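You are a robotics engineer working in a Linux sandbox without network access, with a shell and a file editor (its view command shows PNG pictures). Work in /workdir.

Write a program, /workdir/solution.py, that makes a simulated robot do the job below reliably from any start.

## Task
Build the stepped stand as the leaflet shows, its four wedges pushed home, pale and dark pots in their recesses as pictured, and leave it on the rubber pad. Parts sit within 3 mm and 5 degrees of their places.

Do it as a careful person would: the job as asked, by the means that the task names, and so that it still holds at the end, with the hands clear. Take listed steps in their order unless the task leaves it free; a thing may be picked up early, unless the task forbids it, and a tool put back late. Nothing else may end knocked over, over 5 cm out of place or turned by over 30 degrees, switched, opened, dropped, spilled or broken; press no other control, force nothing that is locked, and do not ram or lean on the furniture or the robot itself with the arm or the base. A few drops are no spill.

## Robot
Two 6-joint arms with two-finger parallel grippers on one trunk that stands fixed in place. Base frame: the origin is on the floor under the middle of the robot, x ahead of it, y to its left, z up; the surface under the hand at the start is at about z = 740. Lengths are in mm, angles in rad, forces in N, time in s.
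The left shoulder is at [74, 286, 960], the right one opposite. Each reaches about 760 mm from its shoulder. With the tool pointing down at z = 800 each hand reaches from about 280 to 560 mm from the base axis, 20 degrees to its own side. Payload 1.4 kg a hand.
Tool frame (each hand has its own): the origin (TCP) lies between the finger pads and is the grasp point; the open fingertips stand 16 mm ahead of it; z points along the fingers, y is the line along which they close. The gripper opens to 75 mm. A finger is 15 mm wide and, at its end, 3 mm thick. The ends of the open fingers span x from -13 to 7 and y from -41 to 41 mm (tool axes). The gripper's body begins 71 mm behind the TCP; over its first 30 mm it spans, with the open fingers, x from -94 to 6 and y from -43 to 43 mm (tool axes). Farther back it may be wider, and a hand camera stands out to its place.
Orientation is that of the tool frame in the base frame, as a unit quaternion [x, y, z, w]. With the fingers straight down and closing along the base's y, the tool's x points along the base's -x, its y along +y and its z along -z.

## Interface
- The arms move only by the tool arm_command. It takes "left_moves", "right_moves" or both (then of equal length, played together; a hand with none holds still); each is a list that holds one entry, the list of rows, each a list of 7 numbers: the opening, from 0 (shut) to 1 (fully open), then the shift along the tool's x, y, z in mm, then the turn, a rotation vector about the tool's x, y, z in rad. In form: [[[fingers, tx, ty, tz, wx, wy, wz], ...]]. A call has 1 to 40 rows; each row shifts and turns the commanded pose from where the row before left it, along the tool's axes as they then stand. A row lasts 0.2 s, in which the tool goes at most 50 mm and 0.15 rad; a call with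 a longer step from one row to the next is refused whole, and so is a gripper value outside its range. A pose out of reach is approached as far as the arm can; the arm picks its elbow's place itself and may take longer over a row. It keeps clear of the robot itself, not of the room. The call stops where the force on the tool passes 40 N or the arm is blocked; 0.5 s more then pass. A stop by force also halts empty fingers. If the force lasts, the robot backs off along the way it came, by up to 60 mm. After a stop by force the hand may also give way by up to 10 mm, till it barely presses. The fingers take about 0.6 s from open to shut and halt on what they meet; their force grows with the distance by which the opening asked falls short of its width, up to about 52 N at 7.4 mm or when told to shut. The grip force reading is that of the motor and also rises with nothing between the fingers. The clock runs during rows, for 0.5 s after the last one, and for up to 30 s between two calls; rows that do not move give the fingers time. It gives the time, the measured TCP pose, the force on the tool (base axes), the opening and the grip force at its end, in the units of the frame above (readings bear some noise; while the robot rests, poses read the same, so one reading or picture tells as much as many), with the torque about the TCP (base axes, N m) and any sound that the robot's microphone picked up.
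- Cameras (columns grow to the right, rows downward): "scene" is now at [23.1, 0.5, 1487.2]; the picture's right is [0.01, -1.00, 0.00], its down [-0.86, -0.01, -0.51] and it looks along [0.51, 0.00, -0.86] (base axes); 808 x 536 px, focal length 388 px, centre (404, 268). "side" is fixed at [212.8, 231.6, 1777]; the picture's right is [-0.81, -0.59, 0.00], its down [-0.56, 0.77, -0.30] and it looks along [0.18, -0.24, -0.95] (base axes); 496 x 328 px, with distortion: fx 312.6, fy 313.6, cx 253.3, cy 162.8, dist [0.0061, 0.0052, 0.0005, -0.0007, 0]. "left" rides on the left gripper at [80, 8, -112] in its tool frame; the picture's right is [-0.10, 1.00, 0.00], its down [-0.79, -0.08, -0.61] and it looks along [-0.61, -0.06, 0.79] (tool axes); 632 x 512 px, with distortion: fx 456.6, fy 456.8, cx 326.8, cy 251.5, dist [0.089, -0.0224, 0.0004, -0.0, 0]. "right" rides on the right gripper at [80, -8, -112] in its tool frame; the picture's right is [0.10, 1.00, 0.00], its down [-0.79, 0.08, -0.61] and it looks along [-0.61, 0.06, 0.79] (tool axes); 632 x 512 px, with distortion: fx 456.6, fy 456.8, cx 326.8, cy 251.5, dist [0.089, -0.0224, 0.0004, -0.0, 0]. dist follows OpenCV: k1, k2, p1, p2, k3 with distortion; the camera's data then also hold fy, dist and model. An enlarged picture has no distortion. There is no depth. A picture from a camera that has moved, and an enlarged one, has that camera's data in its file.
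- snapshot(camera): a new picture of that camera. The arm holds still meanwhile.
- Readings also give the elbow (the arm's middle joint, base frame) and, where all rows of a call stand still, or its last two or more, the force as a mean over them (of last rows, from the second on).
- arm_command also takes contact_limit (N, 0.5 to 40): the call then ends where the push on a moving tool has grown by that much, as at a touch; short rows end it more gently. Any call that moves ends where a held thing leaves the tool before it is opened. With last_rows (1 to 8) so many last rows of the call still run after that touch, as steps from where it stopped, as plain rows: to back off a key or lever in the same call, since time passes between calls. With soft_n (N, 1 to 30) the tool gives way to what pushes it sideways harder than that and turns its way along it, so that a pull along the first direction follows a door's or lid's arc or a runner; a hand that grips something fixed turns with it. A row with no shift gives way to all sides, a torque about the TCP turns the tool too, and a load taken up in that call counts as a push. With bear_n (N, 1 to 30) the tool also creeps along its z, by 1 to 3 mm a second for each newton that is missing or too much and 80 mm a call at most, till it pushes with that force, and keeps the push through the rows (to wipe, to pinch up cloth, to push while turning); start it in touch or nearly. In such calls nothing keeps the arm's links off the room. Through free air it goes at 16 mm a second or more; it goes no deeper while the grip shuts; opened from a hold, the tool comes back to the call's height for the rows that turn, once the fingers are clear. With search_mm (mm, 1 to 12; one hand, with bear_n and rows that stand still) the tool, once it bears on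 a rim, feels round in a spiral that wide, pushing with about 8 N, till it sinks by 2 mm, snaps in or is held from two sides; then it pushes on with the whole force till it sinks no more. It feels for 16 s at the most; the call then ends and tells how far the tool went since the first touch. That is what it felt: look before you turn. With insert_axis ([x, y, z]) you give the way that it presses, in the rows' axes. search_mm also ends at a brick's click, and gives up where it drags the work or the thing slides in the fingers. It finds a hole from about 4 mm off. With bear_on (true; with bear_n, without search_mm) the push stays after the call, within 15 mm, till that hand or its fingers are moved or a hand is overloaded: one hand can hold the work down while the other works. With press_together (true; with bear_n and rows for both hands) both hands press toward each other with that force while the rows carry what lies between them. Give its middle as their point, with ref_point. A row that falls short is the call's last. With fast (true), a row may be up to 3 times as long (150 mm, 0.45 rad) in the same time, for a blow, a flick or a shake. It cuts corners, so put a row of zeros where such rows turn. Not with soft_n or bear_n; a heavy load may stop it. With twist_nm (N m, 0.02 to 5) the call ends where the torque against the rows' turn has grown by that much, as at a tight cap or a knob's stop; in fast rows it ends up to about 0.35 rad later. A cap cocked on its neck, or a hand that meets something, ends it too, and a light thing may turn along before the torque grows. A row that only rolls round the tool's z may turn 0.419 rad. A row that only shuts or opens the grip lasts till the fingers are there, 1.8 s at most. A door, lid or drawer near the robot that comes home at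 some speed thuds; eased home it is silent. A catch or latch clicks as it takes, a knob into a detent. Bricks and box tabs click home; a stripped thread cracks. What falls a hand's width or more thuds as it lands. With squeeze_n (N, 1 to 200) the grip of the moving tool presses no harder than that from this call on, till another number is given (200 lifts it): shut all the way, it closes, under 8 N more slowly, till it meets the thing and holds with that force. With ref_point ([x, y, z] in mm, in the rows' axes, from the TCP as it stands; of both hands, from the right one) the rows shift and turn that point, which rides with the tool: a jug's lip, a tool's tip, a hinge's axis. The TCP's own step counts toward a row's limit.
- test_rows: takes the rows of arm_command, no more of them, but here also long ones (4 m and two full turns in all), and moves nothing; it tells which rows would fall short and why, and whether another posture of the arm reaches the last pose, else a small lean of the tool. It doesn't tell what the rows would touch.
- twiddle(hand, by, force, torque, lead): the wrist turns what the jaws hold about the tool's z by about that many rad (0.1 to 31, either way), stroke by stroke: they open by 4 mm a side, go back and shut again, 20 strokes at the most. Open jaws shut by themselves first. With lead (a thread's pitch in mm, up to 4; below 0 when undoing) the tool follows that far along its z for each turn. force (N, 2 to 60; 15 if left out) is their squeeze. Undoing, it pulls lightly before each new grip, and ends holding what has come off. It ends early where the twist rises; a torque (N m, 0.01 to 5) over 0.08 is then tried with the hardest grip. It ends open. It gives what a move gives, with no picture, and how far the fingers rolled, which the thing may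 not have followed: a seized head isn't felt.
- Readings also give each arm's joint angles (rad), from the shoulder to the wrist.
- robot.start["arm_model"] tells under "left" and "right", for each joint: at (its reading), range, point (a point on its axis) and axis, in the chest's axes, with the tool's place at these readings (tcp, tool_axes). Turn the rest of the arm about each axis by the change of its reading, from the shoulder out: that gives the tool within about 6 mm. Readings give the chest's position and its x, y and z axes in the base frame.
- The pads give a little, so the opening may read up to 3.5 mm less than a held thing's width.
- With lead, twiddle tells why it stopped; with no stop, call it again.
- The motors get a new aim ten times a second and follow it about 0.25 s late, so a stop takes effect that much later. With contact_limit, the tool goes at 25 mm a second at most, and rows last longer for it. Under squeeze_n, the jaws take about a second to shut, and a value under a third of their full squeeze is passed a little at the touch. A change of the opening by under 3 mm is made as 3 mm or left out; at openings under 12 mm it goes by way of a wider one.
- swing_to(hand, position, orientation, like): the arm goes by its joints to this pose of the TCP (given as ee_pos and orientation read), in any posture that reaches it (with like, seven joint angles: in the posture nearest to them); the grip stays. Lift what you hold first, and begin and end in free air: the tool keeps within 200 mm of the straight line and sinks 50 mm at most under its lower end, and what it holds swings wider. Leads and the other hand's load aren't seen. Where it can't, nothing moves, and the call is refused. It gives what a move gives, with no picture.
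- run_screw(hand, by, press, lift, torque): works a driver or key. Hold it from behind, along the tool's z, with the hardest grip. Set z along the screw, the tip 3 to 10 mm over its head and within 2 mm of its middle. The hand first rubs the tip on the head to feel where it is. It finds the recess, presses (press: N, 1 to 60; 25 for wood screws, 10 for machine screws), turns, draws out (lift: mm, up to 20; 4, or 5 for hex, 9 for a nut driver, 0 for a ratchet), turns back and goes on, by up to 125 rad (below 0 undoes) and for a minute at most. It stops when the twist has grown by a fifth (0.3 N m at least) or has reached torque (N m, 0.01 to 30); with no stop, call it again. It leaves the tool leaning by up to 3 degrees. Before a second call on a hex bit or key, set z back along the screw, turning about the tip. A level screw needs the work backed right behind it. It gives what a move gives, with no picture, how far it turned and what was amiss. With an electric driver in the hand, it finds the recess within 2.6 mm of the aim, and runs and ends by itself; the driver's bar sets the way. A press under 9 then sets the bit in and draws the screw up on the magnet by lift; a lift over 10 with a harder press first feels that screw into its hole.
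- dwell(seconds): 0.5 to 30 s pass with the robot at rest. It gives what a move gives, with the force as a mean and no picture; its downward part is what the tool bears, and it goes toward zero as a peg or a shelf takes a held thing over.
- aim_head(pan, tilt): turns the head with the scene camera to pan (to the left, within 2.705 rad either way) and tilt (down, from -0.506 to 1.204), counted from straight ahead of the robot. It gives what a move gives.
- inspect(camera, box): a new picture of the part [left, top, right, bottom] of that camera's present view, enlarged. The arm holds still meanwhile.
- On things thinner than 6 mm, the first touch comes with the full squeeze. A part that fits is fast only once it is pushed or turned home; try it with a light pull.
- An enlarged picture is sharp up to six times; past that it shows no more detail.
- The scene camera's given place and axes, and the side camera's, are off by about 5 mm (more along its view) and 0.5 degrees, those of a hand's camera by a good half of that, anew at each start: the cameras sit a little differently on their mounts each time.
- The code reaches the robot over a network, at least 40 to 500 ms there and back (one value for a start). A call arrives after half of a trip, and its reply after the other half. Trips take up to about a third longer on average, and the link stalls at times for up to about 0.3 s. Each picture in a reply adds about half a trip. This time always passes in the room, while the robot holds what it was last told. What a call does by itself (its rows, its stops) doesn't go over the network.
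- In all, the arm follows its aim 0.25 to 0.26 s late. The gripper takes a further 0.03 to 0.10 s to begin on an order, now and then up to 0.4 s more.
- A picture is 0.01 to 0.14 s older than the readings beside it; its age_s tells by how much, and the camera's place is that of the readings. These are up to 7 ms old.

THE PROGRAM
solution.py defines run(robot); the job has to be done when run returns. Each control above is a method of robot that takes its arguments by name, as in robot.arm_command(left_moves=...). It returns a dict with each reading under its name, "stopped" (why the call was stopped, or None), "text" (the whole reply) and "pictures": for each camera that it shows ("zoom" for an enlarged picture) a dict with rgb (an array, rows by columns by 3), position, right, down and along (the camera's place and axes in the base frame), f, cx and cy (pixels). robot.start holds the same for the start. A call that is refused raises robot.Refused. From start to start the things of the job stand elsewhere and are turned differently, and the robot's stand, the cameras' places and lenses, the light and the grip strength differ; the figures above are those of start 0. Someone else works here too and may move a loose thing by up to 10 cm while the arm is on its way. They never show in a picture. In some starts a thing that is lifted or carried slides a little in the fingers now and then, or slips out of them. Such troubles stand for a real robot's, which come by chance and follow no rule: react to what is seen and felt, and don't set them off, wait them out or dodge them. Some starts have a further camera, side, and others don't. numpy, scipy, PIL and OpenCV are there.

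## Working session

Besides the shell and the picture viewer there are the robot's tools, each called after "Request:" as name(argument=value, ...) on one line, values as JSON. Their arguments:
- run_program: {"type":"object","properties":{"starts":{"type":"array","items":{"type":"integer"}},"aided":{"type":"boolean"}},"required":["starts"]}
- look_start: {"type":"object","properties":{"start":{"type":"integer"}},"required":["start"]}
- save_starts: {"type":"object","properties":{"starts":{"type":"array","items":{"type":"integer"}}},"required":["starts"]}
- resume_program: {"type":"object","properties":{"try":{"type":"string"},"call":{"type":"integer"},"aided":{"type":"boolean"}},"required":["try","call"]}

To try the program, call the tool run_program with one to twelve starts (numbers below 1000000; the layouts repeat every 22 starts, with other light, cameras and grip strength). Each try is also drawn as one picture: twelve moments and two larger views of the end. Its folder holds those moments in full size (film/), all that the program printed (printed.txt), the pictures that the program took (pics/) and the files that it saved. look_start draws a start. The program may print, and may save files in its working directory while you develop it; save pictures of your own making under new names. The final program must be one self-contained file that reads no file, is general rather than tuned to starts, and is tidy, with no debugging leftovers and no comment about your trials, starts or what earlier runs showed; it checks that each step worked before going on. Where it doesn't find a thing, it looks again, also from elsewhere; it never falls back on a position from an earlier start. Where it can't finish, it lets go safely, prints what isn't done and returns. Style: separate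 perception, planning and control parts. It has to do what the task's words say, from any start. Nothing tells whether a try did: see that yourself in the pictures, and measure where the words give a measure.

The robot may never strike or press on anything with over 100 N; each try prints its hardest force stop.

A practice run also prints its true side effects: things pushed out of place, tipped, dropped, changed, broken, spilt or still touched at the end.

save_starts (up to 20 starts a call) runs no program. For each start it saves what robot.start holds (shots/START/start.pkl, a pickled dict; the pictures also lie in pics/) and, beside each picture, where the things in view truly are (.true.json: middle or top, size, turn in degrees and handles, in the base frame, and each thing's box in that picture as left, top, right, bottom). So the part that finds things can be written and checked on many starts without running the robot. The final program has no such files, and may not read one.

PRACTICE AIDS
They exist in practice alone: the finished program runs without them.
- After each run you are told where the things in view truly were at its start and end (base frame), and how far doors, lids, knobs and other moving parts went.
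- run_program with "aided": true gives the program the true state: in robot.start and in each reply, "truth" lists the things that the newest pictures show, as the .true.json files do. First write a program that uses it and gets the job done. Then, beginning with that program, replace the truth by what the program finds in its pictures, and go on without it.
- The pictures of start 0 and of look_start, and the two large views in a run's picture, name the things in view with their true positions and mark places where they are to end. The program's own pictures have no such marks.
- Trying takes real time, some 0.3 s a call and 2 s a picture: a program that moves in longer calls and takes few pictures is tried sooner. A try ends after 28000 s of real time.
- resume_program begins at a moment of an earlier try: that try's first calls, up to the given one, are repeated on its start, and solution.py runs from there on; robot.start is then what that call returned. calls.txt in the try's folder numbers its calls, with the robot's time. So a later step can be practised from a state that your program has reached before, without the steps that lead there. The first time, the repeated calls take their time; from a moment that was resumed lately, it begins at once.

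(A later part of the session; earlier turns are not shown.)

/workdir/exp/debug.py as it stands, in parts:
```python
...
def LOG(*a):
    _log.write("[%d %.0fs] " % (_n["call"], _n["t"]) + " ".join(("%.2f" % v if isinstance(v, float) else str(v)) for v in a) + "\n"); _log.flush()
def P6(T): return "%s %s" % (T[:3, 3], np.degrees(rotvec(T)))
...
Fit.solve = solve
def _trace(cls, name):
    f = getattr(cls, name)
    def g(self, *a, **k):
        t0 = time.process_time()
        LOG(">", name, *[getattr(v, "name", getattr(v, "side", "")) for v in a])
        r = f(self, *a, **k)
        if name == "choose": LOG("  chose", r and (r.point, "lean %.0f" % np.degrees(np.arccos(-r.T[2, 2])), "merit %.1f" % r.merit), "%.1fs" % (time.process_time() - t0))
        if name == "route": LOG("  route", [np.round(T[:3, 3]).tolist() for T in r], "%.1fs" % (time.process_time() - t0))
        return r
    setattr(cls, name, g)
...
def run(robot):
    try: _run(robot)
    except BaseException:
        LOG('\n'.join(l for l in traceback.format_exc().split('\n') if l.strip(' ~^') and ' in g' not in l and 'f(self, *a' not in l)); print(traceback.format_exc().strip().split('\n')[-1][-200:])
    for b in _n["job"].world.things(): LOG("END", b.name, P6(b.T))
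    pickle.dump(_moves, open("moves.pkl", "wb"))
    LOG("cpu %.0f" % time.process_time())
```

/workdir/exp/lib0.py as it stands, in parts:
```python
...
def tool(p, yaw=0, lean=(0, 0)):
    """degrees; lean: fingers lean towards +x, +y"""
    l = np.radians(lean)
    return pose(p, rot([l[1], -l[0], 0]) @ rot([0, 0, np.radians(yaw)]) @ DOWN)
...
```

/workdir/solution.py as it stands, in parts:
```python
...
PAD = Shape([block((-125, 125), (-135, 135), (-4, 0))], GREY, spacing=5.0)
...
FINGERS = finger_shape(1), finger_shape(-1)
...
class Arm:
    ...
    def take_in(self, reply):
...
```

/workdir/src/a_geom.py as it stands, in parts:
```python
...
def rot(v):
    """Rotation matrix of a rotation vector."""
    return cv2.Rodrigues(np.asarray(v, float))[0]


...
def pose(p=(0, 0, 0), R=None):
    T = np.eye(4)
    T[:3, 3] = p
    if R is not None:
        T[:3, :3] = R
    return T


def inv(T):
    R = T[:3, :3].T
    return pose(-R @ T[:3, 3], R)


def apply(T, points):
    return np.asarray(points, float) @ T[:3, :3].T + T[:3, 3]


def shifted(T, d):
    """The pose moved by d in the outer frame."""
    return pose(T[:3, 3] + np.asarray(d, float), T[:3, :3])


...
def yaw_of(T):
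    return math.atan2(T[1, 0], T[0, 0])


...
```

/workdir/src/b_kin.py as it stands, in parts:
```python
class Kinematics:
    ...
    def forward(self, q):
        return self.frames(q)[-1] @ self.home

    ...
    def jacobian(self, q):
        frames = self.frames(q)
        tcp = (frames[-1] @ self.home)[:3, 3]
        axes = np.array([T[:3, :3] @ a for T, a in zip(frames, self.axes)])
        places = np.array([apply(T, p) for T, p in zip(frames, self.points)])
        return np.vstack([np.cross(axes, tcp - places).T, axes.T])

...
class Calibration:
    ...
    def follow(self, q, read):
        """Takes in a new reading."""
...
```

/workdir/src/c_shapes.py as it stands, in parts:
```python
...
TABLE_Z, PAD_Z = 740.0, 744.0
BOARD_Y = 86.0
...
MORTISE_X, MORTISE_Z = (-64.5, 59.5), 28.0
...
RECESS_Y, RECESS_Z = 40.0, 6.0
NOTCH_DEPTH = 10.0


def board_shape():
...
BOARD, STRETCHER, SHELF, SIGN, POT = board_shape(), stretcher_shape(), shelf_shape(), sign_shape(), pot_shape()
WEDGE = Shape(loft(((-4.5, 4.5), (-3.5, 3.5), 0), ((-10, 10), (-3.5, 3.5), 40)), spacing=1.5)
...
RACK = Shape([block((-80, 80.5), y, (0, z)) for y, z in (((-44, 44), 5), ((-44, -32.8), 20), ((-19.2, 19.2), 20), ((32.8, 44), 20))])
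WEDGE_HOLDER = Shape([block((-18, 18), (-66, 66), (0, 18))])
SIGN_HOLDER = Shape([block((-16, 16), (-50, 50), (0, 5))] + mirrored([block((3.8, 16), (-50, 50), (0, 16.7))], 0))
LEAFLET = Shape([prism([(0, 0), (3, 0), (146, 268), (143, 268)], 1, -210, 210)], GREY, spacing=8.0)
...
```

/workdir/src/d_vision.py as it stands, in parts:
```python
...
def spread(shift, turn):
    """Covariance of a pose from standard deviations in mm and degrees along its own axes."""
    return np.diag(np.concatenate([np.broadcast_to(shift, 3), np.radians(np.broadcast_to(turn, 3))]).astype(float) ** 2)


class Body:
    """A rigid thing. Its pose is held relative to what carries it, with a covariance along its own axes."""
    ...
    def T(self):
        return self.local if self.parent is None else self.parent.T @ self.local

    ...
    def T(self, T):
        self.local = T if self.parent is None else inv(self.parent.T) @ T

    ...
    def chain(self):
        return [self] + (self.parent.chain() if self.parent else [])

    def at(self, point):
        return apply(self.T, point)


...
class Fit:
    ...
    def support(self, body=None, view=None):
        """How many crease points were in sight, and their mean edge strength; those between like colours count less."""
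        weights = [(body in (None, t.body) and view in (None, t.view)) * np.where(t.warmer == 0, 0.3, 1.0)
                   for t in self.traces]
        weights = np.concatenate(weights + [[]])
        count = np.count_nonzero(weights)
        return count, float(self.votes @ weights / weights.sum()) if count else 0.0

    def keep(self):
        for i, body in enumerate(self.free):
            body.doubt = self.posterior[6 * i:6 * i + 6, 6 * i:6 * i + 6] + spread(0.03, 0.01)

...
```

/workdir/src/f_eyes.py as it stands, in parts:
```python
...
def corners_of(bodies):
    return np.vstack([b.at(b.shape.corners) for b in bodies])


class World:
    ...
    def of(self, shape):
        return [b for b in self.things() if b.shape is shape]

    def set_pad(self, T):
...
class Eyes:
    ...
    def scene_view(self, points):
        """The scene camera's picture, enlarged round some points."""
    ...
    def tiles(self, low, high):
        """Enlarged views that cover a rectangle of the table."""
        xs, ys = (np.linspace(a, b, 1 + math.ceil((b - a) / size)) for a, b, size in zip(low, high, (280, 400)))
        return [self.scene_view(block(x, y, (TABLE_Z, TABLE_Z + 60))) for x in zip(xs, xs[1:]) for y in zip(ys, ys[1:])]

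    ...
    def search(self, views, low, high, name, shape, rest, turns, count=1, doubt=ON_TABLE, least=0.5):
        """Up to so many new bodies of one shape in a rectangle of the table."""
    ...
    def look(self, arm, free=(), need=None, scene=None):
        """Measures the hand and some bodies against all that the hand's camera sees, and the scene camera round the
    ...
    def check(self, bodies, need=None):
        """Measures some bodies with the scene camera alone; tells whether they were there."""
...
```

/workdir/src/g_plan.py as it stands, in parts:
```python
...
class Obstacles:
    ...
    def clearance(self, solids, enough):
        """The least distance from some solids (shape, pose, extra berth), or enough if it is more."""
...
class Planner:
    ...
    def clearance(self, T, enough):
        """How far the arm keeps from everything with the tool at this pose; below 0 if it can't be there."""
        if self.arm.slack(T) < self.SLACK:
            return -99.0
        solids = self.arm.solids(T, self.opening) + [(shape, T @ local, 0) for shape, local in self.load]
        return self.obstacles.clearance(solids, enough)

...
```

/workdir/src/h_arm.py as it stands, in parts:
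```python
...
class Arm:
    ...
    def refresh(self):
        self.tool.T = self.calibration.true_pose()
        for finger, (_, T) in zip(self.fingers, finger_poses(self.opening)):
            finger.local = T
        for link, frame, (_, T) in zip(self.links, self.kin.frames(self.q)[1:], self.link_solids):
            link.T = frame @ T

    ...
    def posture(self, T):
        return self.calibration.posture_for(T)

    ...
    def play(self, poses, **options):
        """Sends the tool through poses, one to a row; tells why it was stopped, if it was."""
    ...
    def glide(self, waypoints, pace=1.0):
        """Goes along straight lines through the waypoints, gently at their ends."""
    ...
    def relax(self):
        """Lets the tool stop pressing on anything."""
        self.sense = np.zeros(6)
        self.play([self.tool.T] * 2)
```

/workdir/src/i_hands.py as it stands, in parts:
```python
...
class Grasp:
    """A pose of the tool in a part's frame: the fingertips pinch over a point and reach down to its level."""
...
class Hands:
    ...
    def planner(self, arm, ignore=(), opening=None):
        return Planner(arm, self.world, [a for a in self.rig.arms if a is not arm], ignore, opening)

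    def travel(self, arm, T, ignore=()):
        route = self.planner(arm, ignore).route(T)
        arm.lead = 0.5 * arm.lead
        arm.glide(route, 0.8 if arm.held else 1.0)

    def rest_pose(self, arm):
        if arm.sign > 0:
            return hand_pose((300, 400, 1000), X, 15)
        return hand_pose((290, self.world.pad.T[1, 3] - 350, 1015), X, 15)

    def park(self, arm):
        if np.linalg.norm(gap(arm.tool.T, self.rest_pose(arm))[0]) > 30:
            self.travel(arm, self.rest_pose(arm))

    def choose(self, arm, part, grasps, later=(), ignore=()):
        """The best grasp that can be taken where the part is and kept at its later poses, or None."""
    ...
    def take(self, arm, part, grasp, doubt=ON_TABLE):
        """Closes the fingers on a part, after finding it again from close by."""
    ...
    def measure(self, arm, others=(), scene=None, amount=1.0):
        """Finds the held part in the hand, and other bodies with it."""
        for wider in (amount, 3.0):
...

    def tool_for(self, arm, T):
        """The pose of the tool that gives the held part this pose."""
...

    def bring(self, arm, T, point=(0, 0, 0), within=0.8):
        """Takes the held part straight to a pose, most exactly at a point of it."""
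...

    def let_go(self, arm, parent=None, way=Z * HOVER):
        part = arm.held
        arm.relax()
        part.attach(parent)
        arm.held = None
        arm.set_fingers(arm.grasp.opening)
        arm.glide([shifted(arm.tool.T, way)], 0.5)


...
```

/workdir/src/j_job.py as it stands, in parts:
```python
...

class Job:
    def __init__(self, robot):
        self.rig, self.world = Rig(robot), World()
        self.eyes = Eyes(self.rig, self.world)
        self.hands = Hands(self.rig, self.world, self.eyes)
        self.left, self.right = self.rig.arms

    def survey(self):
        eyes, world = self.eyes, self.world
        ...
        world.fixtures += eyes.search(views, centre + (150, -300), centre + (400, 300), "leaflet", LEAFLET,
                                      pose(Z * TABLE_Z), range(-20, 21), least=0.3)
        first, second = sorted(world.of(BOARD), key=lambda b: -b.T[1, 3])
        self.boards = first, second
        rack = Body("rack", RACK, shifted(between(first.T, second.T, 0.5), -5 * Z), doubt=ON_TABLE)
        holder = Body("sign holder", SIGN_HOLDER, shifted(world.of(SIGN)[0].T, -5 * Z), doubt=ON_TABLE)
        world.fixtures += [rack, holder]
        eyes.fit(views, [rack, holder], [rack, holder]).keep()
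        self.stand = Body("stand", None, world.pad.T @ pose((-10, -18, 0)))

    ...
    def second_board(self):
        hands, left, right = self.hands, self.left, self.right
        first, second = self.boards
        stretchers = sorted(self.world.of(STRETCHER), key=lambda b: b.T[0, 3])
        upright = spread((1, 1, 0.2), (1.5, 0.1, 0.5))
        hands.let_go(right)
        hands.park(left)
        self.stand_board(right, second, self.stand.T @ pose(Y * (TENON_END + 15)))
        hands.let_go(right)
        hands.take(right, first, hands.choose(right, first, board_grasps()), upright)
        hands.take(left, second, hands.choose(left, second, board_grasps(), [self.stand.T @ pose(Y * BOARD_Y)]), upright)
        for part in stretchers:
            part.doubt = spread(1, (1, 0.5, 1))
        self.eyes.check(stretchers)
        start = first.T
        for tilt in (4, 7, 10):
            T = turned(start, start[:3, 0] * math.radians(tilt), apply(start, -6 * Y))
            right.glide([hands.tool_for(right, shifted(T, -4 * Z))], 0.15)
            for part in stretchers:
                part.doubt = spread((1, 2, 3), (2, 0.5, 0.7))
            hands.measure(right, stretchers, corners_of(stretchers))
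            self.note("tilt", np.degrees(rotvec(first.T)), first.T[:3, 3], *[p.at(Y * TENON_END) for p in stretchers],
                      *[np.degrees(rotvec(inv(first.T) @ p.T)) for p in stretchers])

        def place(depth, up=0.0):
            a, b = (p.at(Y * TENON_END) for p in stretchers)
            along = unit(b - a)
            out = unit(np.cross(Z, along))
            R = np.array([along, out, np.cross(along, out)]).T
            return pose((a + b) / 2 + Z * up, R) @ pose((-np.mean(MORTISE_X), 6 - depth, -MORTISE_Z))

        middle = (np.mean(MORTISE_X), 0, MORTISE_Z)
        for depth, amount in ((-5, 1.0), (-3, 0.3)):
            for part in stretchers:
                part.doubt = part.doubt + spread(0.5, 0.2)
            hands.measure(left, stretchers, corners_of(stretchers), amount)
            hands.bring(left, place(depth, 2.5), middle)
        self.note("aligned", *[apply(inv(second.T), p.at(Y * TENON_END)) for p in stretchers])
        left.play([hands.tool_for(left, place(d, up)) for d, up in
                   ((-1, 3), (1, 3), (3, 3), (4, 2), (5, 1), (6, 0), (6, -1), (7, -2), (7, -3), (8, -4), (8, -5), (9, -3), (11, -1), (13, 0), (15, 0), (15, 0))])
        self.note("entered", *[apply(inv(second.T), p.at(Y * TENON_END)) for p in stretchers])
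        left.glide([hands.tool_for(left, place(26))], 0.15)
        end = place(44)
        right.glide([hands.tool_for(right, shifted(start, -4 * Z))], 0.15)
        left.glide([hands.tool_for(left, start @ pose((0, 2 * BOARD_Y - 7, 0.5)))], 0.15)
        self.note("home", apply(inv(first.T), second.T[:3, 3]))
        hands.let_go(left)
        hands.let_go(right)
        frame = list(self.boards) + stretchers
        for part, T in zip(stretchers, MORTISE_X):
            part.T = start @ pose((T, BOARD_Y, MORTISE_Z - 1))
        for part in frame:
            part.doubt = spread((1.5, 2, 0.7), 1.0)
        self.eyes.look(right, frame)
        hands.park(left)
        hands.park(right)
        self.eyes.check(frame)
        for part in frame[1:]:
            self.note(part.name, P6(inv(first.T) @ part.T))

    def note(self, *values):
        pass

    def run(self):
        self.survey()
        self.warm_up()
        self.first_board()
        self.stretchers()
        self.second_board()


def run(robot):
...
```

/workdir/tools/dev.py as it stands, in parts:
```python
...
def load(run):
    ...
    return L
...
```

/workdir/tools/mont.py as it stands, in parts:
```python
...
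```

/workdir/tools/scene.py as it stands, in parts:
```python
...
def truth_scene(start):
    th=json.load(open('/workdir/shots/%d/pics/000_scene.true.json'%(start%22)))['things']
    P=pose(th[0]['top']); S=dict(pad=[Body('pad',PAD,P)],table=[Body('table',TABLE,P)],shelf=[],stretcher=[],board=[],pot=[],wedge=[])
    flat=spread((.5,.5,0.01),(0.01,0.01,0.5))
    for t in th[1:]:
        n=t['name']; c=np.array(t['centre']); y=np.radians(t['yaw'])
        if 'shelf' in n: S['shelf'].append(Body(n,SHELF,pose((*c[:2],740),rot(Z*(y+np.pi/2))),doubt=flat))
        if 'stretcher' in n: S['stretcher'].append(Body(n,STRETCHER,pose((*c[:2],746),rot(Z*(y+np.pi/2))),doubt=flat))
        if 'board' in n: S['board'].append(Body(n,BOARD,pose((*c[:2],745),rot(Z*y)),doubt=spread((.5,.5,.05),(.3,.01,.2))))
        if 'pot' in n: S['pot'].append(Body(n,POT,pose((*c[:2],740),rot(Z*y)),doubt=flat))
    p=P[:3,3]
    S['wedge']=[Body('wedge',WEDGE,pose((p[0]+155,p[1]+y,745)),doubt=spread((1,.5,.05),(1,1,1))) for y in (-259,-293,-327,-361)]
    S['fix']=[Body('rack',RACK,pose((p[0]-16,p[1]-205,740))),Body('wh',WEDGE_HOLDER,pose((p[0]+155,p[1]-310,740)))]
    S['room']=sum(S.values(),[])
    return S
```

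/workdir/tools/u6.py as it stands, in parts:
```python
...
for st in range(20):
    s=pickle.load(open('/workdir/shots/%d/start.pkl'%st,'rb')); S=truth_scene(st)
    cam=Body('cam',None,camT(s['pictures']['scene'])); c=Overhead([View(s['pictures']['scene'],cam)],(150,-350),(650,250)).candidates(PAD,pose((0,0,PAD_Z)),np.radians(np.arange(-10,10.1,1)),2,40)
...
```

```bash
cd /workdir && cat > tools/fake.py <<'E'
from scene import *
LAY=pickle.load(open('/workdir/tools/layouts.pkl','rb'))
class FakeRobot:
    def __init__(s,st): s.start=pickle.load(open('/workdir/shots/%d/start.pkl'%st,'rb'))
def put(arm,T):
    arm.q=arm.posture(T); arm.read=arm.kin.forward(arm.q); arm.calibration.follow(arm.q,arm.read); arm.refresh()
def fake(st):
    job=Job(FakeRobot(st)); w=job.world; L=LAY[st]; p=L['p']; S=truth_scene(st)
    w.set_pad(pose((*p,744)))
    w.parts+=[Body('board',BOARD,b.T) for b in S['board']]+[Body('shelf',SHELF,T) for _,T in L['sh']]+[Body('stretcher',STRETCHER,T) for _,T in L['sr']]+[Body('pot',POT,T) for _,T in L['po']]
    w.parts+=[Body('wedge',WEDGE,b.T) for b in S['wedge']]+[Body('sign',SIGN,pose((p[0]+175,p[1],745)))]
    w.fixtures+=[Body('rack',RACK,pose((p[0]-16,p[1]-205,740))),Body('wh',WEDGE_HOLDER,pose((p[0]+155,p[1]-310,740))),Body('sh',SIGN_HOLDER,pose((p[0]+175,p[1],740))),Body('leaflet',LEAFLET,pose((p[0]+255,p[1]+30,740)))]
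    for a in job.rig.arms: put(a,job.hands.rest_pose(a))
    return job
def frame(job,off):
    w=job.world; S=w.pad.T@pose((*off,0))
    for b,s in zip(w.of(BOARD),(-1,1)): b.T=S@pose(Y*s*BOARD_Y)
    for b,x in zip(w.of(STRETCHER),MORTISE_X): b.T=S@pose((x,0,27))
    return S
E
cat > tools/v1.py <<'E'
from fake import *
def wedge_at(S,s,x,depth,tilt):
    R=rot(X*-s*math.radians(tilt))@np.array([-s*Y,s*X,Z]).T
    return S@pose((x,s*(92+4.5+max(0,3.6*(1-depth/26))),33-depth),R)
for st in range(20):
    job=fake(st); w=job.world; h=job.hands; out=[]
    W=w.of(WEDGE)
    # pick feasibility per wedge: lean range
    pl=h.planner(job.right,opening=20)
    for b in W:
        ok=[l for l in range(0,65,5) if pl.clearance(shifted(b.T@Grasp((0,0,29),X,7,l).T,Z*0),5)>2]
        out.append('%s-%s'%(min(ok),max(ok)) if ok else 'none')
    for off in ((-10,-18),(-10,20)):
        S=frame(job,off); out.append('|')
        for s,arm in ((-1,job.right),(1,job.left)):
            pl=h.planner(arm,opening=18)
            for x in MORTISE_X:
                ok=[l for l in range(10,65,2) if min(pl.clearance(wedge_at(S,s,x,d,7.8)@Grasp((0,0,29),X,7,l).T,5) for d in (0,16))>2]
                out.append('%s-%s'%(min(ok),max(ok)) if ok else 'none')
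    print(st,LAY[st]['p'],*out)
E
cd tools && time python3 v1.py
```

```text
0 [415.   0.] 10-20 10-40 10-55 10-55 | 32-42 none 32-56 44-56 | 32-42 none 32-56 44-56
1 [415. -50.] 10-20 10-60 10-40 10-40 | 32-48 44-60 32-56 44-56 | 32-54 44-54 32-56 44-56
2 [415. -50.] 10-20 10-45 10-45 10-45 | 32-42 none 32-56 44-56 | 32-54 44-54 32-56 44-56
3 [ 315. -100.] 0-20 0-45 0-45 0-60 | 32-42 none 32-56 44-56 | 32-54 44-54 32-56 44-56
4 [415.   0.] 10-20 10-60 10-45 10-45 | 32-60 none 32-56 44-56 | 32-54 none 32-56 44-56
5 [365. -50.] 0-20 0-40 0-40 0-40 | 32-60 44-60 32-56 44-56 | 32-54 44-54 32-56 44-56
6 [365.   0.] 0-15 0-40 0-40 0-45 | 32-42 none 32-60 44-56 | 32-54 44-54 32-60 44-56
7 [415.   0.] 10-20 10-40 10-40 10-60 | 32-42 44-60 32-56 44-56 | 32-48 44-54 32-56 44-56
8 [415.   0.] 10-20 10-40 10-40 10-40 | 32-42 none 32-56 44-56 | 32-54 44-54 32-56 44-56
9 [365. -50.] 0-20 0-45 0-50 0-40 | 32-42 44-60 32-56 44-56 | 32-42 44-54 32-56 44-56
10 [415. -50.] 10-20 10-60 10-45 10-40 | 32-60 none 32-56 44-56 | 32-54 44-54 32-56 44-56
11 [415.   0.] 10-20 10-60 10-45 10-40 | 32-60 none 32-56 44-56 | 32-54 44-54 32-56 44-56
12 [415. -50.] 10-20 10-45 10-45 10-30 | 32-42 44-60 32-56 44-56 | 32-54 44-54 32-56 44-56
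13 [ 365. -100.] 0-20 0-40 0-40 0-40 | 32-52 44-50 32-56 44-56 | 32-54 44-54 32-56 44-56
14 [ 415. -100.] 10-20 10-40 10-45 15-45 | 32-42 44-60 32-56 44-56 | 32-54 44-54 32-56 44-56
15 [315.   0.] 0-15 0-50 0-40 0-40 | 32-42 44-60 32-56 44-56 | 32-54 44-54 32-56 44-56
16 [415.   0.] 10-20 10-60 10-40 10-40 | 32-60 44-60 32-56 44-56 | 32-54 44-54 32-56 44-56
17 [365. -50.] 0-20 0-60 0-60 0-45 | 32-42 44-60 32-56 44-56 | 32-48 44-54 32-56 44-56
18 [415.   0.] 10-20 10-40 10-40 10-40 | 32-60 44-60 32-56 44-56 | 32-54 44-54 32-56 44-56
19 [365. -50.] 0-20 0-40 0-40 0-50 | 32-42 none 32-56 44-56 | 32-54 44-48 32-56 44-56
real	0m6.947s
user	0m6.953s
sys	0m0.114s
```

```bash
cd /workdir/tools && cat > v2.py <<'E'
from fake import *
job=Job(FakeRobot(6))
for side,arm in zip(('left','right'),job.rig.arms):
    A=[];b=[]
    for d in ('015_start6','016_start6','017_start6'):
        for m in pickle.load(open('/workdir/runs/%s/moves.pkl'%d,'rb')):
            if m['side']!=side or m['aims'][-1] is None: continue
            J=arm.kin.jacobian(m['q']).copy(); J[:3]/=1000
            M=np.linalg.inv(J.T)[:3]*(m['q']-m['aims'][-1])
            A.append(M); b.append(m['F'])
    A=np.vstack(A); b=np.concatenate(b)
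    k=np.linalg.lstsq(A,b,rcond=None)[0]; print(side,k,'rms',b.std(),(A@k-b).std(),len(b)//3)
E
python3 v2.py; grep -n "F \[" ../runs/017_start6/log.txt | sed -n '60,75p' | cut -c1-170
```

```text
151:[95 150s]   l 5 at [576.6 315.9 777.5] miss [ 0.1 -0.3 -1.1] F [-1.1 -0.3 -0.1] o 45.90
153:[97 152s]   l 4 at [577.6 316.4 765. ] miss [-0.7 -0.8 -2.1] F [-0.1  0.2 -0.2] o 45.90
154:[98 154s]   l 3 at [577.5 316.4 764.8] miss [-0.6 -0.7 -1.8] F [-0.7 -0.5  0.4] o 45.90
155:[99 155s]   l 3 at [577.  316.5 762.1] miss [-0.1 -0.8  0.8] F [ 4.2 -0.2 -1.4] o 45.90
156:[100 156s]   l 3 at [575.6 316.1 759.2] miss [ 1.2 -0.5  1.3] F [0.7 0.3 3. ] o 45.90
157:[101 157s]   l 3 at [576.4 315.2 759.6] miss [0.5 0.5 0.8] F [1.3 0.2 0. ] o 45.90
158:[102 158s]   l 3 at [576.8 315.3 760.5] miss [ 0.1  0.4 -0. ] F [-0.9 -0.7 -0.6] o 45.90
159:[103 160s]   l 1 at [577.6 316.5 761.5] miss [-0.7 -0.8 -1. ] F [-1.  -0.3 -0.1] o 31.10
160:[104 162s]   l 6 at [575.2 316.2 780.3] miss [2.3 0.3 6.2] F [-0.9  0.5 -0.9] o 31.10
164:[106 167s]   l 23 at [288.9  61.1 778.9] miss [ 0.5 -0.6  2.6] F [ 0.8 -0.3 -0.6] o 31.10
166:[109 170s]   l 4 at [287.5  44.1 781. ] miss [1.6 0.5 1.3] F [ 0.   1.  -0.2] o 31.10
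167:[110 171s]   l 3 at [288.   44.6 781. ] miss [ 1.1 -0.   1.3] F [ 0.1 -0.4 -0.6] o 31.10
168:[111 172s]   l 3 at [289.3  46.2 781.5] miss [-0.2 -1.6  0.8] F [-0.4  0.6 -0.5] o 31.10
169:[112 173s]   l 3 at [290.8  44.9 782.8] miss [-1.7 -0.3 -0.6] F [ 0.4 -0.4 -1.5] o 31.10
170:[113 175s]   l 3 at [288.7  45.  782.1] miss [ 0.5 -0.4  0.2] F [ 0.2 -0.7 -0.5] o 31.10
172:[116 177s]   l 3 at [287.9  42.4 783.2] miss [ 1.2  1.2 -0.3] F [ 1.4 -1.9 -0.7] o 31.10Traceback (most recent call last):
  File "/workdir/tools/v2.py", line 6, in <module>
    for m in pickle.load(open('/workdir/runs/%s/moves.pkl'%d,'rb')):
                         ~~~~^^^^^^^^^^^^^^^^^^^^^^^^^^^^^^^^^^^^^
FileNotFoundError: [Errno 2] No such file or directory: '/workdir/runs/015_start6/moves.pkl'
```

```bash
cd /workdir/tools && sed -i "s/('015_start6','016_start6','017_start6')/('016_start6','017_start6')/" v2.py && python3 v2.py
```

```text
left [ 12.42  16.16   1.03  -5.17 -11.96  -0.58] rms 0.8772955615024857 0.8198259738624528 148
right [14.33 17.23  2.71 -0.02 -8.61  8.75] rms 1.0173791071640061 0.9579429681529062 118
```

```bash
cd /workdir && cat > exp/state.py <<'E'


import pickle
def _names(): return {id(v): k for k, v in globals().items() if isinstance(v, Shape) or (isinstance(v, type) and v.__module__ == Job.__module__)} | {id(f): "FINGERS[%d]" % i for i, f in enumerate(FINGERS)}
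def save_state(job, path):
    names = _names() | {id(job.rig.robot): "robot"}
    class P(pickle.Pickler):
        def persistent_id(self, o): return names.get(id(o))
    with open(path, "wb") as f: P(f).dump(job)
def load_state(path, robot=None):
    class U(pickle.Unpickler):
        def persistent_load(self, n): return robot if n == "robot" else eval(n)
    with open(path, "rb") as f: return U(f).load()
E
cat > tools/build.sh <<'E'
#!/bin/sh
# build.sh [dev [extra files]] : solution.py from src (with the development harness if "dev")
cd /workdir
if [ "$1" = dev ]; then shift; cat src/*.py exp/state.py exp/debug.py "$@" > solution.py; else cat src/*.py > solution.py; fi
python3 -m py_compile solution.py && rm -rf __pycache__
E
cat > tools/resume.sh <<'E'
#!/bin/sh
# resume.sh RUNDIR CALL 'python statements using job' [extra]: solution.py that goes on from a saved state
cd /workdir
cat > /tmp/resume.py <<F

def _run(robot):
    job = _n["job"] = load_state("/workdir/runs/$1/state_$2.pkl", robot); _n["call"] = $2
    for arm in job.rig.arms: arm.take_in(robot.start)
    $3
F
tools/build.sh dev $4 /tmp/resume.py
E
chmod +x tools/resume.sh
echo "exec(open('/workdir/exp/state.py').read())
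def P6(T): return '%s %s' % (T[:3, 3], np.degrees(rotvec(T)))" >> tools/dev.py
python3 - <<'E'
s=open('/workdir/exp/debug.py').read()
s=s.replace("""        r = f(self, *a, **k)
        if name == "choose\"""","""        if cls is Job and name in _SAVE and not any(x.held for x in self.rig.arms if x.side == "left"):
            save_state(self, "state_%d.pkl" % _n["call"]); LOG("STATE", name, _n["call"])
        r = f(self, *a, **k)
        if name == "choose\"""")
s=s.replace("def _trace(cls, name):","_SAVE = ('first_board', 'stretcher', 'second_board', 'wedges', 'wedge', 'shelf', 'sign', 'pot', 'finish')\ndef _trace(cls, name):")
s=s.replace("""    pickle.dump(_moves""","""    save_state(_n["job"], "state_%d.pkl" % _n["call"])
    pickle.dump(_moves""")
open('/workdir/exp/debug.py','w').write(s)
E
sed -n '/second_board/,$p' runs/017_start6/log.txt | grep -E "NOTE|fit" | cut -c1-260
```

```text
[134 207s]   fit 48 0.2s 682/0.75 | hand 0/0.00 d[-1.  -0.9  0.3] [-0.1  0.1  0.2]; board 111/0.81 d[ 0.3  0.1 -0. ] [ 0.2  0.  -0.1]
[137 211s]   fit 49 0.3s 748/0.74 | hand 0/0.00 d[-0.1 -0.   0.2] [0.  0.1 0.1]; board 129/0.76 d[ 0.2  0.  -0. ] [-0.   0.   0.1]
[142 217s]   fit 50 0.3s 797/0.74 | hand 0/0.00 d[ 0.   0.2 -0.1] [-0.1  0.1  0. ]; board 99/0.74 d[-1.  -0.6 -0.3] [-0.2  0.3 -0.2]
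[145 227s]   fit 51 0.3s 581/0.73 860/0.77 | hand 0/0.00 d[-0.8 -1.   2.1] [ 0.4  0.6 -0.4]; board 230/0.82 d[-0.5 -0.2  0.1] [-0.2  0.1  0.1]
[156 247s]   fit 52 0.2s 688/0.81 | hand 0/0.00 d[-0.9  0.3 -1.1] [-0.   0.2  0. ]; board 101/0.77 d[ 0.1  0.2 -0.1] [-0.   0.  -0.2]
[159 250s]   fit 53 0.2s 833/0.75 | hand 0/0.00 d[ 0.2 -0.1  0. ] [ 0.1 -0.   0.1]; board 140/0.67 d[-0.1 -0.1 -0.3] [-0.2  0.1  0.2]
[169 265s]   fit 54 0.1s 439/0.69 | hand 0/0.00 d[-2.5  0.2 -0.3] [-0.1  0.1  0.3]; board 199/0.62 d[1.1 0.7 0.1] [-0.6  0.  -0.5]
[172 269s]   fit 55 0.1s 448/0.67 | hand 0/0.00 d[-1.   1.1  0.4] [0.1 0.6 0.1]; board 127/0.57 d[-0.   0.   0.1] [-0.4 -0.  -0. ]
[178 275s]   fit 56 0.1s 453/0.95 | stretcher 250/0.95 d[-0.5 -0.8 -1.3] [-1.  -0.8  0.2]; stretcher 203/0.94 d[-0.2 -0.1 -1.1] [-0.9 -0.8  0.2]
[181 278s]   fit 57 0.3s 725/0.81 643/0.88 | hand 0/0.00 d[ 0.3 -0.3 -0.3] [-0.  -0.1  0. ]; board 247/0.75 d[ 1.1 -0.7 -0.6] [-0.4 -0.1 -0.1]; stretcher 252/0.94 d[ 0.4 -1.5  3.2] [ 3.3 -0.4  0.1]; stretcher 369/0.89 d[-0.1 -1.1  5. ] [3.7 0.  0.3]
[181 278s] NOTE tilt [ 2.5 -0.3  1. ] [356.1 -98.2 744.7] [288.7 110.2 759.8] [410.6 112.3 762.4] [-5.8 -0.9 -0.2] [-5.3 -0.4  0.5]
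[184 281s]   fit 58 0.3s 702/0.79 687/0.88 | hand 0/0.00 d[ 0.6  0.1 -0.1] [ 0.1 -0.1 -0. ]; board 256/0.79 d[-0.2  0.1 -0.4] [ 0.1  0.3 -0.1]; stretcher 275/0.95 d[ 0.3 -2.1  4.5] [ 3.4 -0.  -0. ]; stretcher 355/0.89 d[ 0.2 -2.1  4.8] [ 3.1 -0.2 -0.1]
[184 281s] NOTE tilt [ 5.7 -0.   0.9] [355.8 -98.6 744.6] [288.8 108.6 771.8] [410.9 110.6 774. ] [-5.6 -1.3 -0.1] [-5.4 -0.9  0.5]
[187 284s]   fit 59 0.3s 703/0.82 708/0.88 | hand 0/0.00 d[ 0.2 -0.1  0.1] [ 0.1 -0.  -0. ]; board 255/0.79 d[ 0.  0. -0.] [0. 0. 0.]; stretcher 276/0.95 d[-0.3 -2.2  5.5] [ 3.   0.  -0.1]; stretcher 385/0.90 d[-0.1 -2.3  4.7] [ 3.  -0.  -0.1]
[187 284s] NOTE tilt [8.8 0.  0.9] [355.6 -99.2 744.9] [288.4 106.1 783.7] [410.8 108.1 785.2] [-5.7 -1.3 -0.1] [-5.4 -0.9  0.5]
[189 284s]   fit 60 0.3s 408/0.71 687/0.91 | hand 0/0.00 d[ 1.3 -0.6 -1.6] [-0.1 -0.3  0.1]; board 108/0.75 d[ 1.4 -0.4 -1. ] [-0.2 -0.   0.6]; stretcher 274/0.96 d[-0.1 -0.1  0.3] [0.3 0.  0.1]; stretcher 372/0.85 d[-0.4  0.   0.9] [ 0.3 -0.   0.2]
[196 292s]   fit 61 0.2s 414/0.73 681/0.89 | hand 0/0.00 d[ 1.1  0.  -0.9] [-0.  -0.1  0.2]; board 160/0.73 d[-1.6  0.   0.1] [-0.   0.3 -0. ]; stretcher 275/0.95 d[ 0.  -0.1 -0. ] [ 0.1 -0.   0. ]; stretcher 314/0.84 d[-0.  -0.   0.1] [ 0. -0.  0.]
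[198 296s] NOTE aligned [-64.2  -9.1  25.4] [57.8 -9.6 25.5]
[199 300s] NOTE entered [-62.4   9.8  28.5] [59.5 10.4 28.6]
[202 308s] NOTE home [ -0.4 171.6   5.9]
[209 316s]   fit 62 0.2s 730/0.86 | hand 0/0.00 d[-0.5 -0.  -0.3] [-0.1  0.1 -0. ]; board 62/0.66 d[ 0.6 -1.4  0.5] [ 0.6  0.1 -0.3]; board 9/0.96 d[-0.3  0.7 -0. ] [-0.1 -0.1  0.3]; stretcher 0/0.00 d[0. 0. 0.] [0. 0. 0.]
[212 324s]   fit 63 0.2s 1184/0.91 | board 362/0.84 d[-0.5  0.1  0.3] [ 1.  -0.  -0.2]; board 347/0.89 d[-1.5  0.8 -0.7] [-0.6 -0.5 -0.5]; stretcher 248/0.95 d[-0.2  0.3  0.5] [ 0.1 -0.5 -0.4]; stretcher 227/0.97 d[-0.3  0.   0.5] [ 0.1 -1.3 -0.2]
[212 324s] NOTE board [ -1.7 172.6   2.5] [-0.1 -0.4 -0.1]
[212 324s] NOTE stretcher [-65.1  86.8  27.9] [-0.7 -0.3 -0.2]
[212 324s] NOTE stretcher [58.8 86.9 27.4] [-0.7 -1.1 -0.1]
```

```bash
cd /workdir && python3 - <<'E'
import re
s=open('src/d_vision.py').read()
s=s.replace("""        weights = [(body in (None, t.body) and view in (None, t.view))""","""        weights = [(body in [None] + t.body.chain() and view in (None, t.view))""")
open('src/d_vision.py','w').write(s)

s=open('src/h_arm.py').read()
s=s.replace("""        self.sense = np.zeros(6)
        self.play([self.tool.T] * 2)""","""        self.sense, self.lead = np.zeros(6), 0.3 * self.lead
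        self.play([self.tool.T] * 2)""")
open('src/h_arm.py','w').write(s)

s=open('src/i_hands.py').read()
s=s.replace("""    def let_go(self""","""    def feel_in(self, arm, mouth, point, sweeps, need=2.5):
        \"\"\"Lowers the held part from just over an opening and, if it lands on the rim, wipes it across until it sinks.\"\"\"
        def press(steps):
            arm.play([self.tool_for(arm, shifted(mouth, side - Z * depth)) for depth, side in steps])
            return (apply(mouth, point) - arm.held.at(point))[2] > need

        if press([(depth, 0) for depth in (-2, -1, 0, 1, 2, 3, 4, 5, 6, 6, 6)]):
            return True
        for reach in (2.0, 4.0):
            for across in sweeps:
                if press([(6.5, across * reach * math.sin(a)) for a in np.linspace(0, 2 * math.pi, int(5 * reach) + 7)]):
                    return True
        return False

    def let_go(self""")
open('src/i_hands.py','w').write(s)

s=open('src/j_job.py').read()
s=s.replace("""        for tilt in (4, 7, 10):""","""        for tilt in (4, 7.5):""")
s=s.replace("""pose((-10, -18, 0))""","""pose((-10, 15, 0))""")
a=s.index("        frame = list(self.boards) + stretchers"); b=s.index("    def note(")
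s=s[:a]+'''        hands.park(left)
        hands.park(right)
        self.stand.T, self.frame = start @ pose(Y * BOARD_Y), [first, second, *stretchers]
        self.stand.T = pose((*self.stand.T[:2, 3], PAD_Z), rot(Z * yaw_of(start)))
        places = [-Y * BOARD_Y, Y * BOARD_Y] + [(x, 0, MORTISE_Z - 1) for x in MORTISE_X]
        for part, place in zip(self.frame, places):
            part.parent, part.local = self.stand, pose(place)
        self.watch(2.0)

    def slacken(self, amount=1.0):
        """Allows for the stand having been nudged, and for the play of its joints."""
        self.stand.doubt = amount ** 2 * spread((1, 1, 0.01), (0.01, 0.01, 0.5))
        for part in self.frame:
            part.doubt = amount ** 2 * spread((0.4, 0.5, 0.1), (0.4 * (part.shape is BOARD) + 0.02, 0.02 + (part.shape is STRETCHER), 0.3))
        return [self.stand, *self.frame]

    def watch(self, amount=1.0):
        free = self.slacken(amount)
        fit = self.eyes.fit([self.eyes.scene_view(corners_of(self.frame))], self.frame, free)
        fit.keep()
        for part in free:
            self.note(part.name, P6(part.local), fit.support(part))

    def wedges(self):
        eyes, world = self.eyes, self.world
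        centre = world.pad.T[:2, 3]
        low, high = centre + (-170, -450), centre + (340, -120)
        views = eyes.tiles(low, high)
        world.parts += eyes.search(views, low, high, "pot", POT, pose(Z * TABLE_Z), range(-45, 45, 5), 6 - len(world.of(POT)))
        holder, = eyes.search(views, low, high, "wedge holder", WEDGE_HOLDER, pose(Z * TABLE_Z), range(-12, 13, 2))
        world.fixtures.append(holder)
        wedges = [Body("wedge", WEDGE, holder.T @ pose((0, y, 5)), doubt=spread((1, 0.5, 0.05), 1)) for y in (51, 17, -17, -51)]
        world.parts += wedges
        eyes.check(wedges)
        self.loose = wedges
        for side, index in ((-1, 1), (-1, 0), (1, 1), (1, 0)):
            self.wedge(side, index)

    def wedge(self, side, index):
        hands = self.hands
        board, stretcher = self.boards[side > 0], self.frame[2 + index]
        arm = self.left if side > 0 else self.right

        def place(depth, tilt=WEDGE_TAPER):
            face = side * apply(inv(stretcher.T), board.at((MORTISE_X[index], 6 * side, MORTISE_Z + 6)))[1]
            spare = 108.3 - face - 9 - max(depth, 0) * math.tan(math.radians(tilt + WEDGE_TAPER))
            R = rot(X * -side * math.radians(tilt)) @ np.array([-side * Y, side * X, Z]).T
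            return stretcher.T @ pose((0, side * (face + 4.5 + max(spare, 0) / 2), 6 - depth), R)

        part = self.loose.pop(0)
        self.note("wedge", P6(part.T))
        grasp = hands.choose(arm, part, wedge_grasps(), [place(-10), place(20)], self.world.of(WEDGE_HOLDER) + [stretcher])
        if grasp is None:
            self.stand_wedge(part)
            if arm is self.left:
                hands.park(self.right)
            grasp = hands.choose(arm, part, wedge_grasps(), [place(-10), place(20)], [stretcher])
        hands.take(arm, part, grasp, spread((1, 1, 0.1), 1.5))
        arm.glide([shifted(arm.tool.T, Z * 25)], 0.4)
        hands.measure(arm)
        hands.travel(arm, hands.tool_for(arm, place(-14)))
        for depth, amount in ((-4, 1.0), (-3, 0.2)):
            hands.measure(arm, self.slacken(amount)[:1], amount=amount)
            hands.bring(arm, place(depth), within=0.6)
        self.note("before", apply(inv(place(0)), part.T[:3, 3]))
        entered = hands.feel_in(arm, place(0), (0, 0, 0), [stretcher.T[:3, 0]])
        self.note("entered", entered, apply(inv(place(0)), part.T[:3, 3]), arm.force)
        for depth in {(-1, 1): (14, 20, 26, 32), (-1, 0): (14,), (1, 1): (14, 26, 32, 38, 44, 50), (1, 0): (14, 20)}[side, index]:
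            arm.glide([hands.tool_for(arm, place(depth))], 0.15)
            self.note("pushed", depth, P6(inv(stretcher.T) @ part.T), arm.force)
        hands.let_go(arm, self.stand, Z * 25 + Y * side * 15)
        part.T = place(24)
        part.doubt = spread((1, 0.5, 4), (2, 4, 1))
        self.eyes.look(arm, [part])
        self.note("left", P6(inv(stretcher.T) @ part.T))
        if arm is self.left:
            hands.park(arm)

    def stand_wedge(self, part):
        hands, arm = self.hands, self.right
        T = self.stand.T @ pose((10, 0, 0))
        hands.take(arm, part, hands.choose(arm, part, wedge_grasps(), [shifted(T, Z * 3)], self.world.of(WEDGE_HOLDER)), spread((1, 1, 0.1), 1.5))
        arm.glide([shifted(arm.tool.T, Z * 25)], 0.4)
        hands.measure(arm)
        hands.travel(arm, hands.tool_for(arm, shifted(T, Z * 14)))
        hands.measure(arm)
        hands.bring(arm, shifted(T, Z * 2))
        arm.glide([hands.tool_for(arm, shifted(T, -Z * 3))], 0.1)
        hands.let_go(arm)
        part.T = pose((*part.T[:2, 3], PAD_Z), rot(Z * yaw_of(part.T)))
        part.doubt = spread((1, 1, 0.1), (0.1, 0.1, 3))
        self.note("stood", self.eyes.look(arm, [part]), P6(inv(T) @ part.T))

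'''+s[b:]
s=s.replace("""        self.second_board()
""","""        self.second_board()
        self.wedges()
""")
s=s.replace("""class Job:""","""def wedge_grasps():
    return [Grasp((-1, 0, 29), X, 7, lean, merit=-0.1 * abs(lean - 30), spare=12) for lean in range(10, 60, 2)]


class Job:""")
open('src/j_job.py','w').write(s)
s=open('src/c_shapes.py').read()
s=s.replace("NOTCH_DEPTH = 10.0\n","NOTCH_DEPTH = 10.0\nWEDGE_TAPER = 7.8\n")
open('src/c_shapes.py','w').write(s)
E
tools/build.sh dev
```

```text
(no output)
```

Request:
run_program(starts=[6])

```text
start 6: the program crashed; ended at 63 s after 37 calls; force stops 0; side effects: none; picture: runs/018_start6/film.png
truly, at the start (base frame, mm): rubber pad top [365.0, 0.0, 744.0], turned -90.0 degrees; stepped side board middle [349.0, -179.0, 847.0], turned 0.0 degrees; stepped side board middle [349.0, -231.0, 847.0], turned 0.0 degrees; tenoned stretcher middle [522.0, 248.0, 746.0], turned -87.0 degrees; tenoned stretcher middle [577.0, 299.0, 746.0], turned -91.0 degrees; wedge middle [520.0, -259.0, 765.0], turned 0.0 degrees; wedge middle [520.0, -293.0, 765.0], turned 0.0 degrees; wedge middle [520.0, -327.0, 765.0], turned 0.0 degrees; wedge middle [520.0, -361.0, 765.0], turned 0.0 degrees; step shelf middle [246.0, 261.0, 745.0], turned -91.0 degrees; pale little pot middle [549.0, -188.0, 768.0], turned -72.0 degrees; dark little pot middle [262.0, -300.0, 768.0], turned 67.0 degrees; step shelf middle [353.0, 260.0, 745.0], turned -91.0 degrees; dark little pot middle [613.0, -289.0, 768.0], turned 17.0 degrees; pale little pot middle [358.0, -325.0, 768.0], turned -67.0 degrees; step shelf middle [442.0, 291.0, 745.0], turned -96.0 degrees
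truly, at the end (base frame, mm): rubber pad top [365.0, 0.0, 744.0], turned -90.0 degrees; stepped side board middle [349.0, -179.0, 847.0], turned 0.0 degrees; stepped side board middle [349.0, -231.0, 847.0], turned 0.0 degrees; tenoned stretcher middle [522.0, 248.0, 746.0], turned -87.0 degrees; tenoned stretcher middle [577.0, 299.0, 746.0], turned -91.0 degrees; wedge middle [520.0, -259.0, 765.0], turned 0.0 degrees; wedge middle [520.0, -293.0, 765.0], turned 0.0 degrees; wedge middle [520.0, -327.0, 765.0], turned 0.0 degrees; wedge middle [520.0, -361.0, 765.0], turned 0.0 degrees; step shelf middle [246.0, 261.0, 745.0], turned -91.0 degrees; pale little pot middle [549.0, -188.0, 768.0], turned -72.0 degrees; dark little pot middle [262.0, -300.0, 768.0], turned 67.0 degrees; step shelf middle [353.0, 260.0, 745.0], turned -91.0 degrees; dark little pot middle [613.0, -289.0, 768.0], turned 17.0 degrees; pale little pot middle [358.0, -325.0, 768.0], turned -67.0 degrees; step shelf middle [442.0, 291.0, 745.0], turned -96.0 degrees
TypeError: 'tuple' object is not callable
Traceback (most recent call last):
  File "solution.py", line 1666, in run
    save_state(_n["job"], "state_%d.pkl" % _n["call"])
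    ~~~~~~~~~~^^^^^^^^^^^^^^^^^^^^^^^^^^^^^^^^^^^^^^^^
  File "solution.py", line 1576, in save_state
    names = _names() | {id(job.rig.robot): "robot"}
            ~~~~~~^^
TypeError: 'tuple' object is not callable
```

```bash
cd /workdir && sed -i 's/_names()/_known()/g' exp/state.py && tools/build.sh dev && cd tools && python3 - <<'E'
from fake import *
import runpy,os
os.makedirs('/tmp/t',exist_ok=True); os.chdir('/tmp/t')
G=runpy.run_path('/workdir/solution.py'); G=G['run'].__globals__
j=G['Job'](FakeRobot(6)); j.world.set_pad(pose((365,0,744))); G['save_state'](j,'s.pkl'); k=load_state('s.pkl'); print(type(k), k.world.pad.shape is PAD)
E
```

```text
<class 'dev.Job'> True
```

Request:
run_program(starts=[6])

```text
start 6: the program ran to its end; ended at 352 s after 237 calls; force stops 0; side effects: stand wedge is still touched; picture: runs/019_start6/film.png
truly, at the start (base frame, mm): rubber pad top [365.0, 0.0, 744.0], turned -90.0 degrees; stepped side board middle [349.0, -179.0, 847.0], turned 0.0 degrees; stepped side board middle [349.0, -231.0, 847.0], turned 0.0 degrees; tenoned stretcher middle [522.0, 248.0, 746.0], turned -87.0 degrees; tenoned stretcher middle [577.0, 299.0, 746.0], turned -91.0 degrees; wedge middle [520.0, -259.0, 765.0], turned 0.0 degrees; wedge middle [520.0, -293.0, 765.0], turned 0.0 degrees; wedge middle [520.0, -327.0, 765.0], turned 0.0 degrees; wedge middle [520.0, -361.0, 765.0], turned 0.0 degrees; step shelf middle [246.0, 261.0, 745.0], turned -91.0 degrees; pale little pot middle [549.0, -188.0, 768.0], turned -72.0 degrees; dark little pot middle [262.0, -300.0, 768.0], turned 67.0 degrees; step shelf middle [353.0, 260.0, 745.0], turned -91.0 degrees; dark little pot middle [613.0, -289.0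, 768.0], turned 17.0 degrees; pale little pot middle [358.0, -325.0, 768.0], turned -67.0 degrees; step shelf middle [442.0, 291.0, 745.0], turned -96.0 degrees
truly, at the end (base frame, mm): rubber pad top [365.0, 0.0, 744.0], turned -90.0 degrees; stepped side board middle [357.0, -77.0, 847.0], turned -1.0 degrees; stepped side board middle [361.0, 58.0, 770.0], turned 2.0 degrees; tenoned stretcher middle [418.0, 8.0, 763.0], turned -91.0 degrees; tenoned stretcher middle [293.0, 9.0, 763.0], turned -90.0 degrees; wedge middle [420.0, -95.0, 811.0], turned 92.0 degrees; wedge middle [520.0, -293.0, 765.0], turned 0.0 degrees; wedge middle [520.0, -327.0, 765.0], turned 0.0 degrees; wedge middle [520.0, -361.0, 765.0], turned 0.0 degrees; step shelf middle [246.0, 265.0, 745.0], turned -90.0 degrees; pale little pot middle [549.0, -188.0, 768.0], turned -72.0 degrees; dark little pot middle [262.0, -300.0, 768.0], turned 67.0 degrees; step shelf middle [352.0, 267.0, 745.0], turned -90.0 degrees; dark little pot middle [613.0, -289.0, 768.0], turned 17.0 degrees; pale little pot middle [358.0, -325.0, 768.0], turned -67.0 degrees; step shelf middle [442.0, 291.0, 745.0], turned -96.0 degrees
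<run_path>.Trouble: the wedge can't be made out in the hand
```

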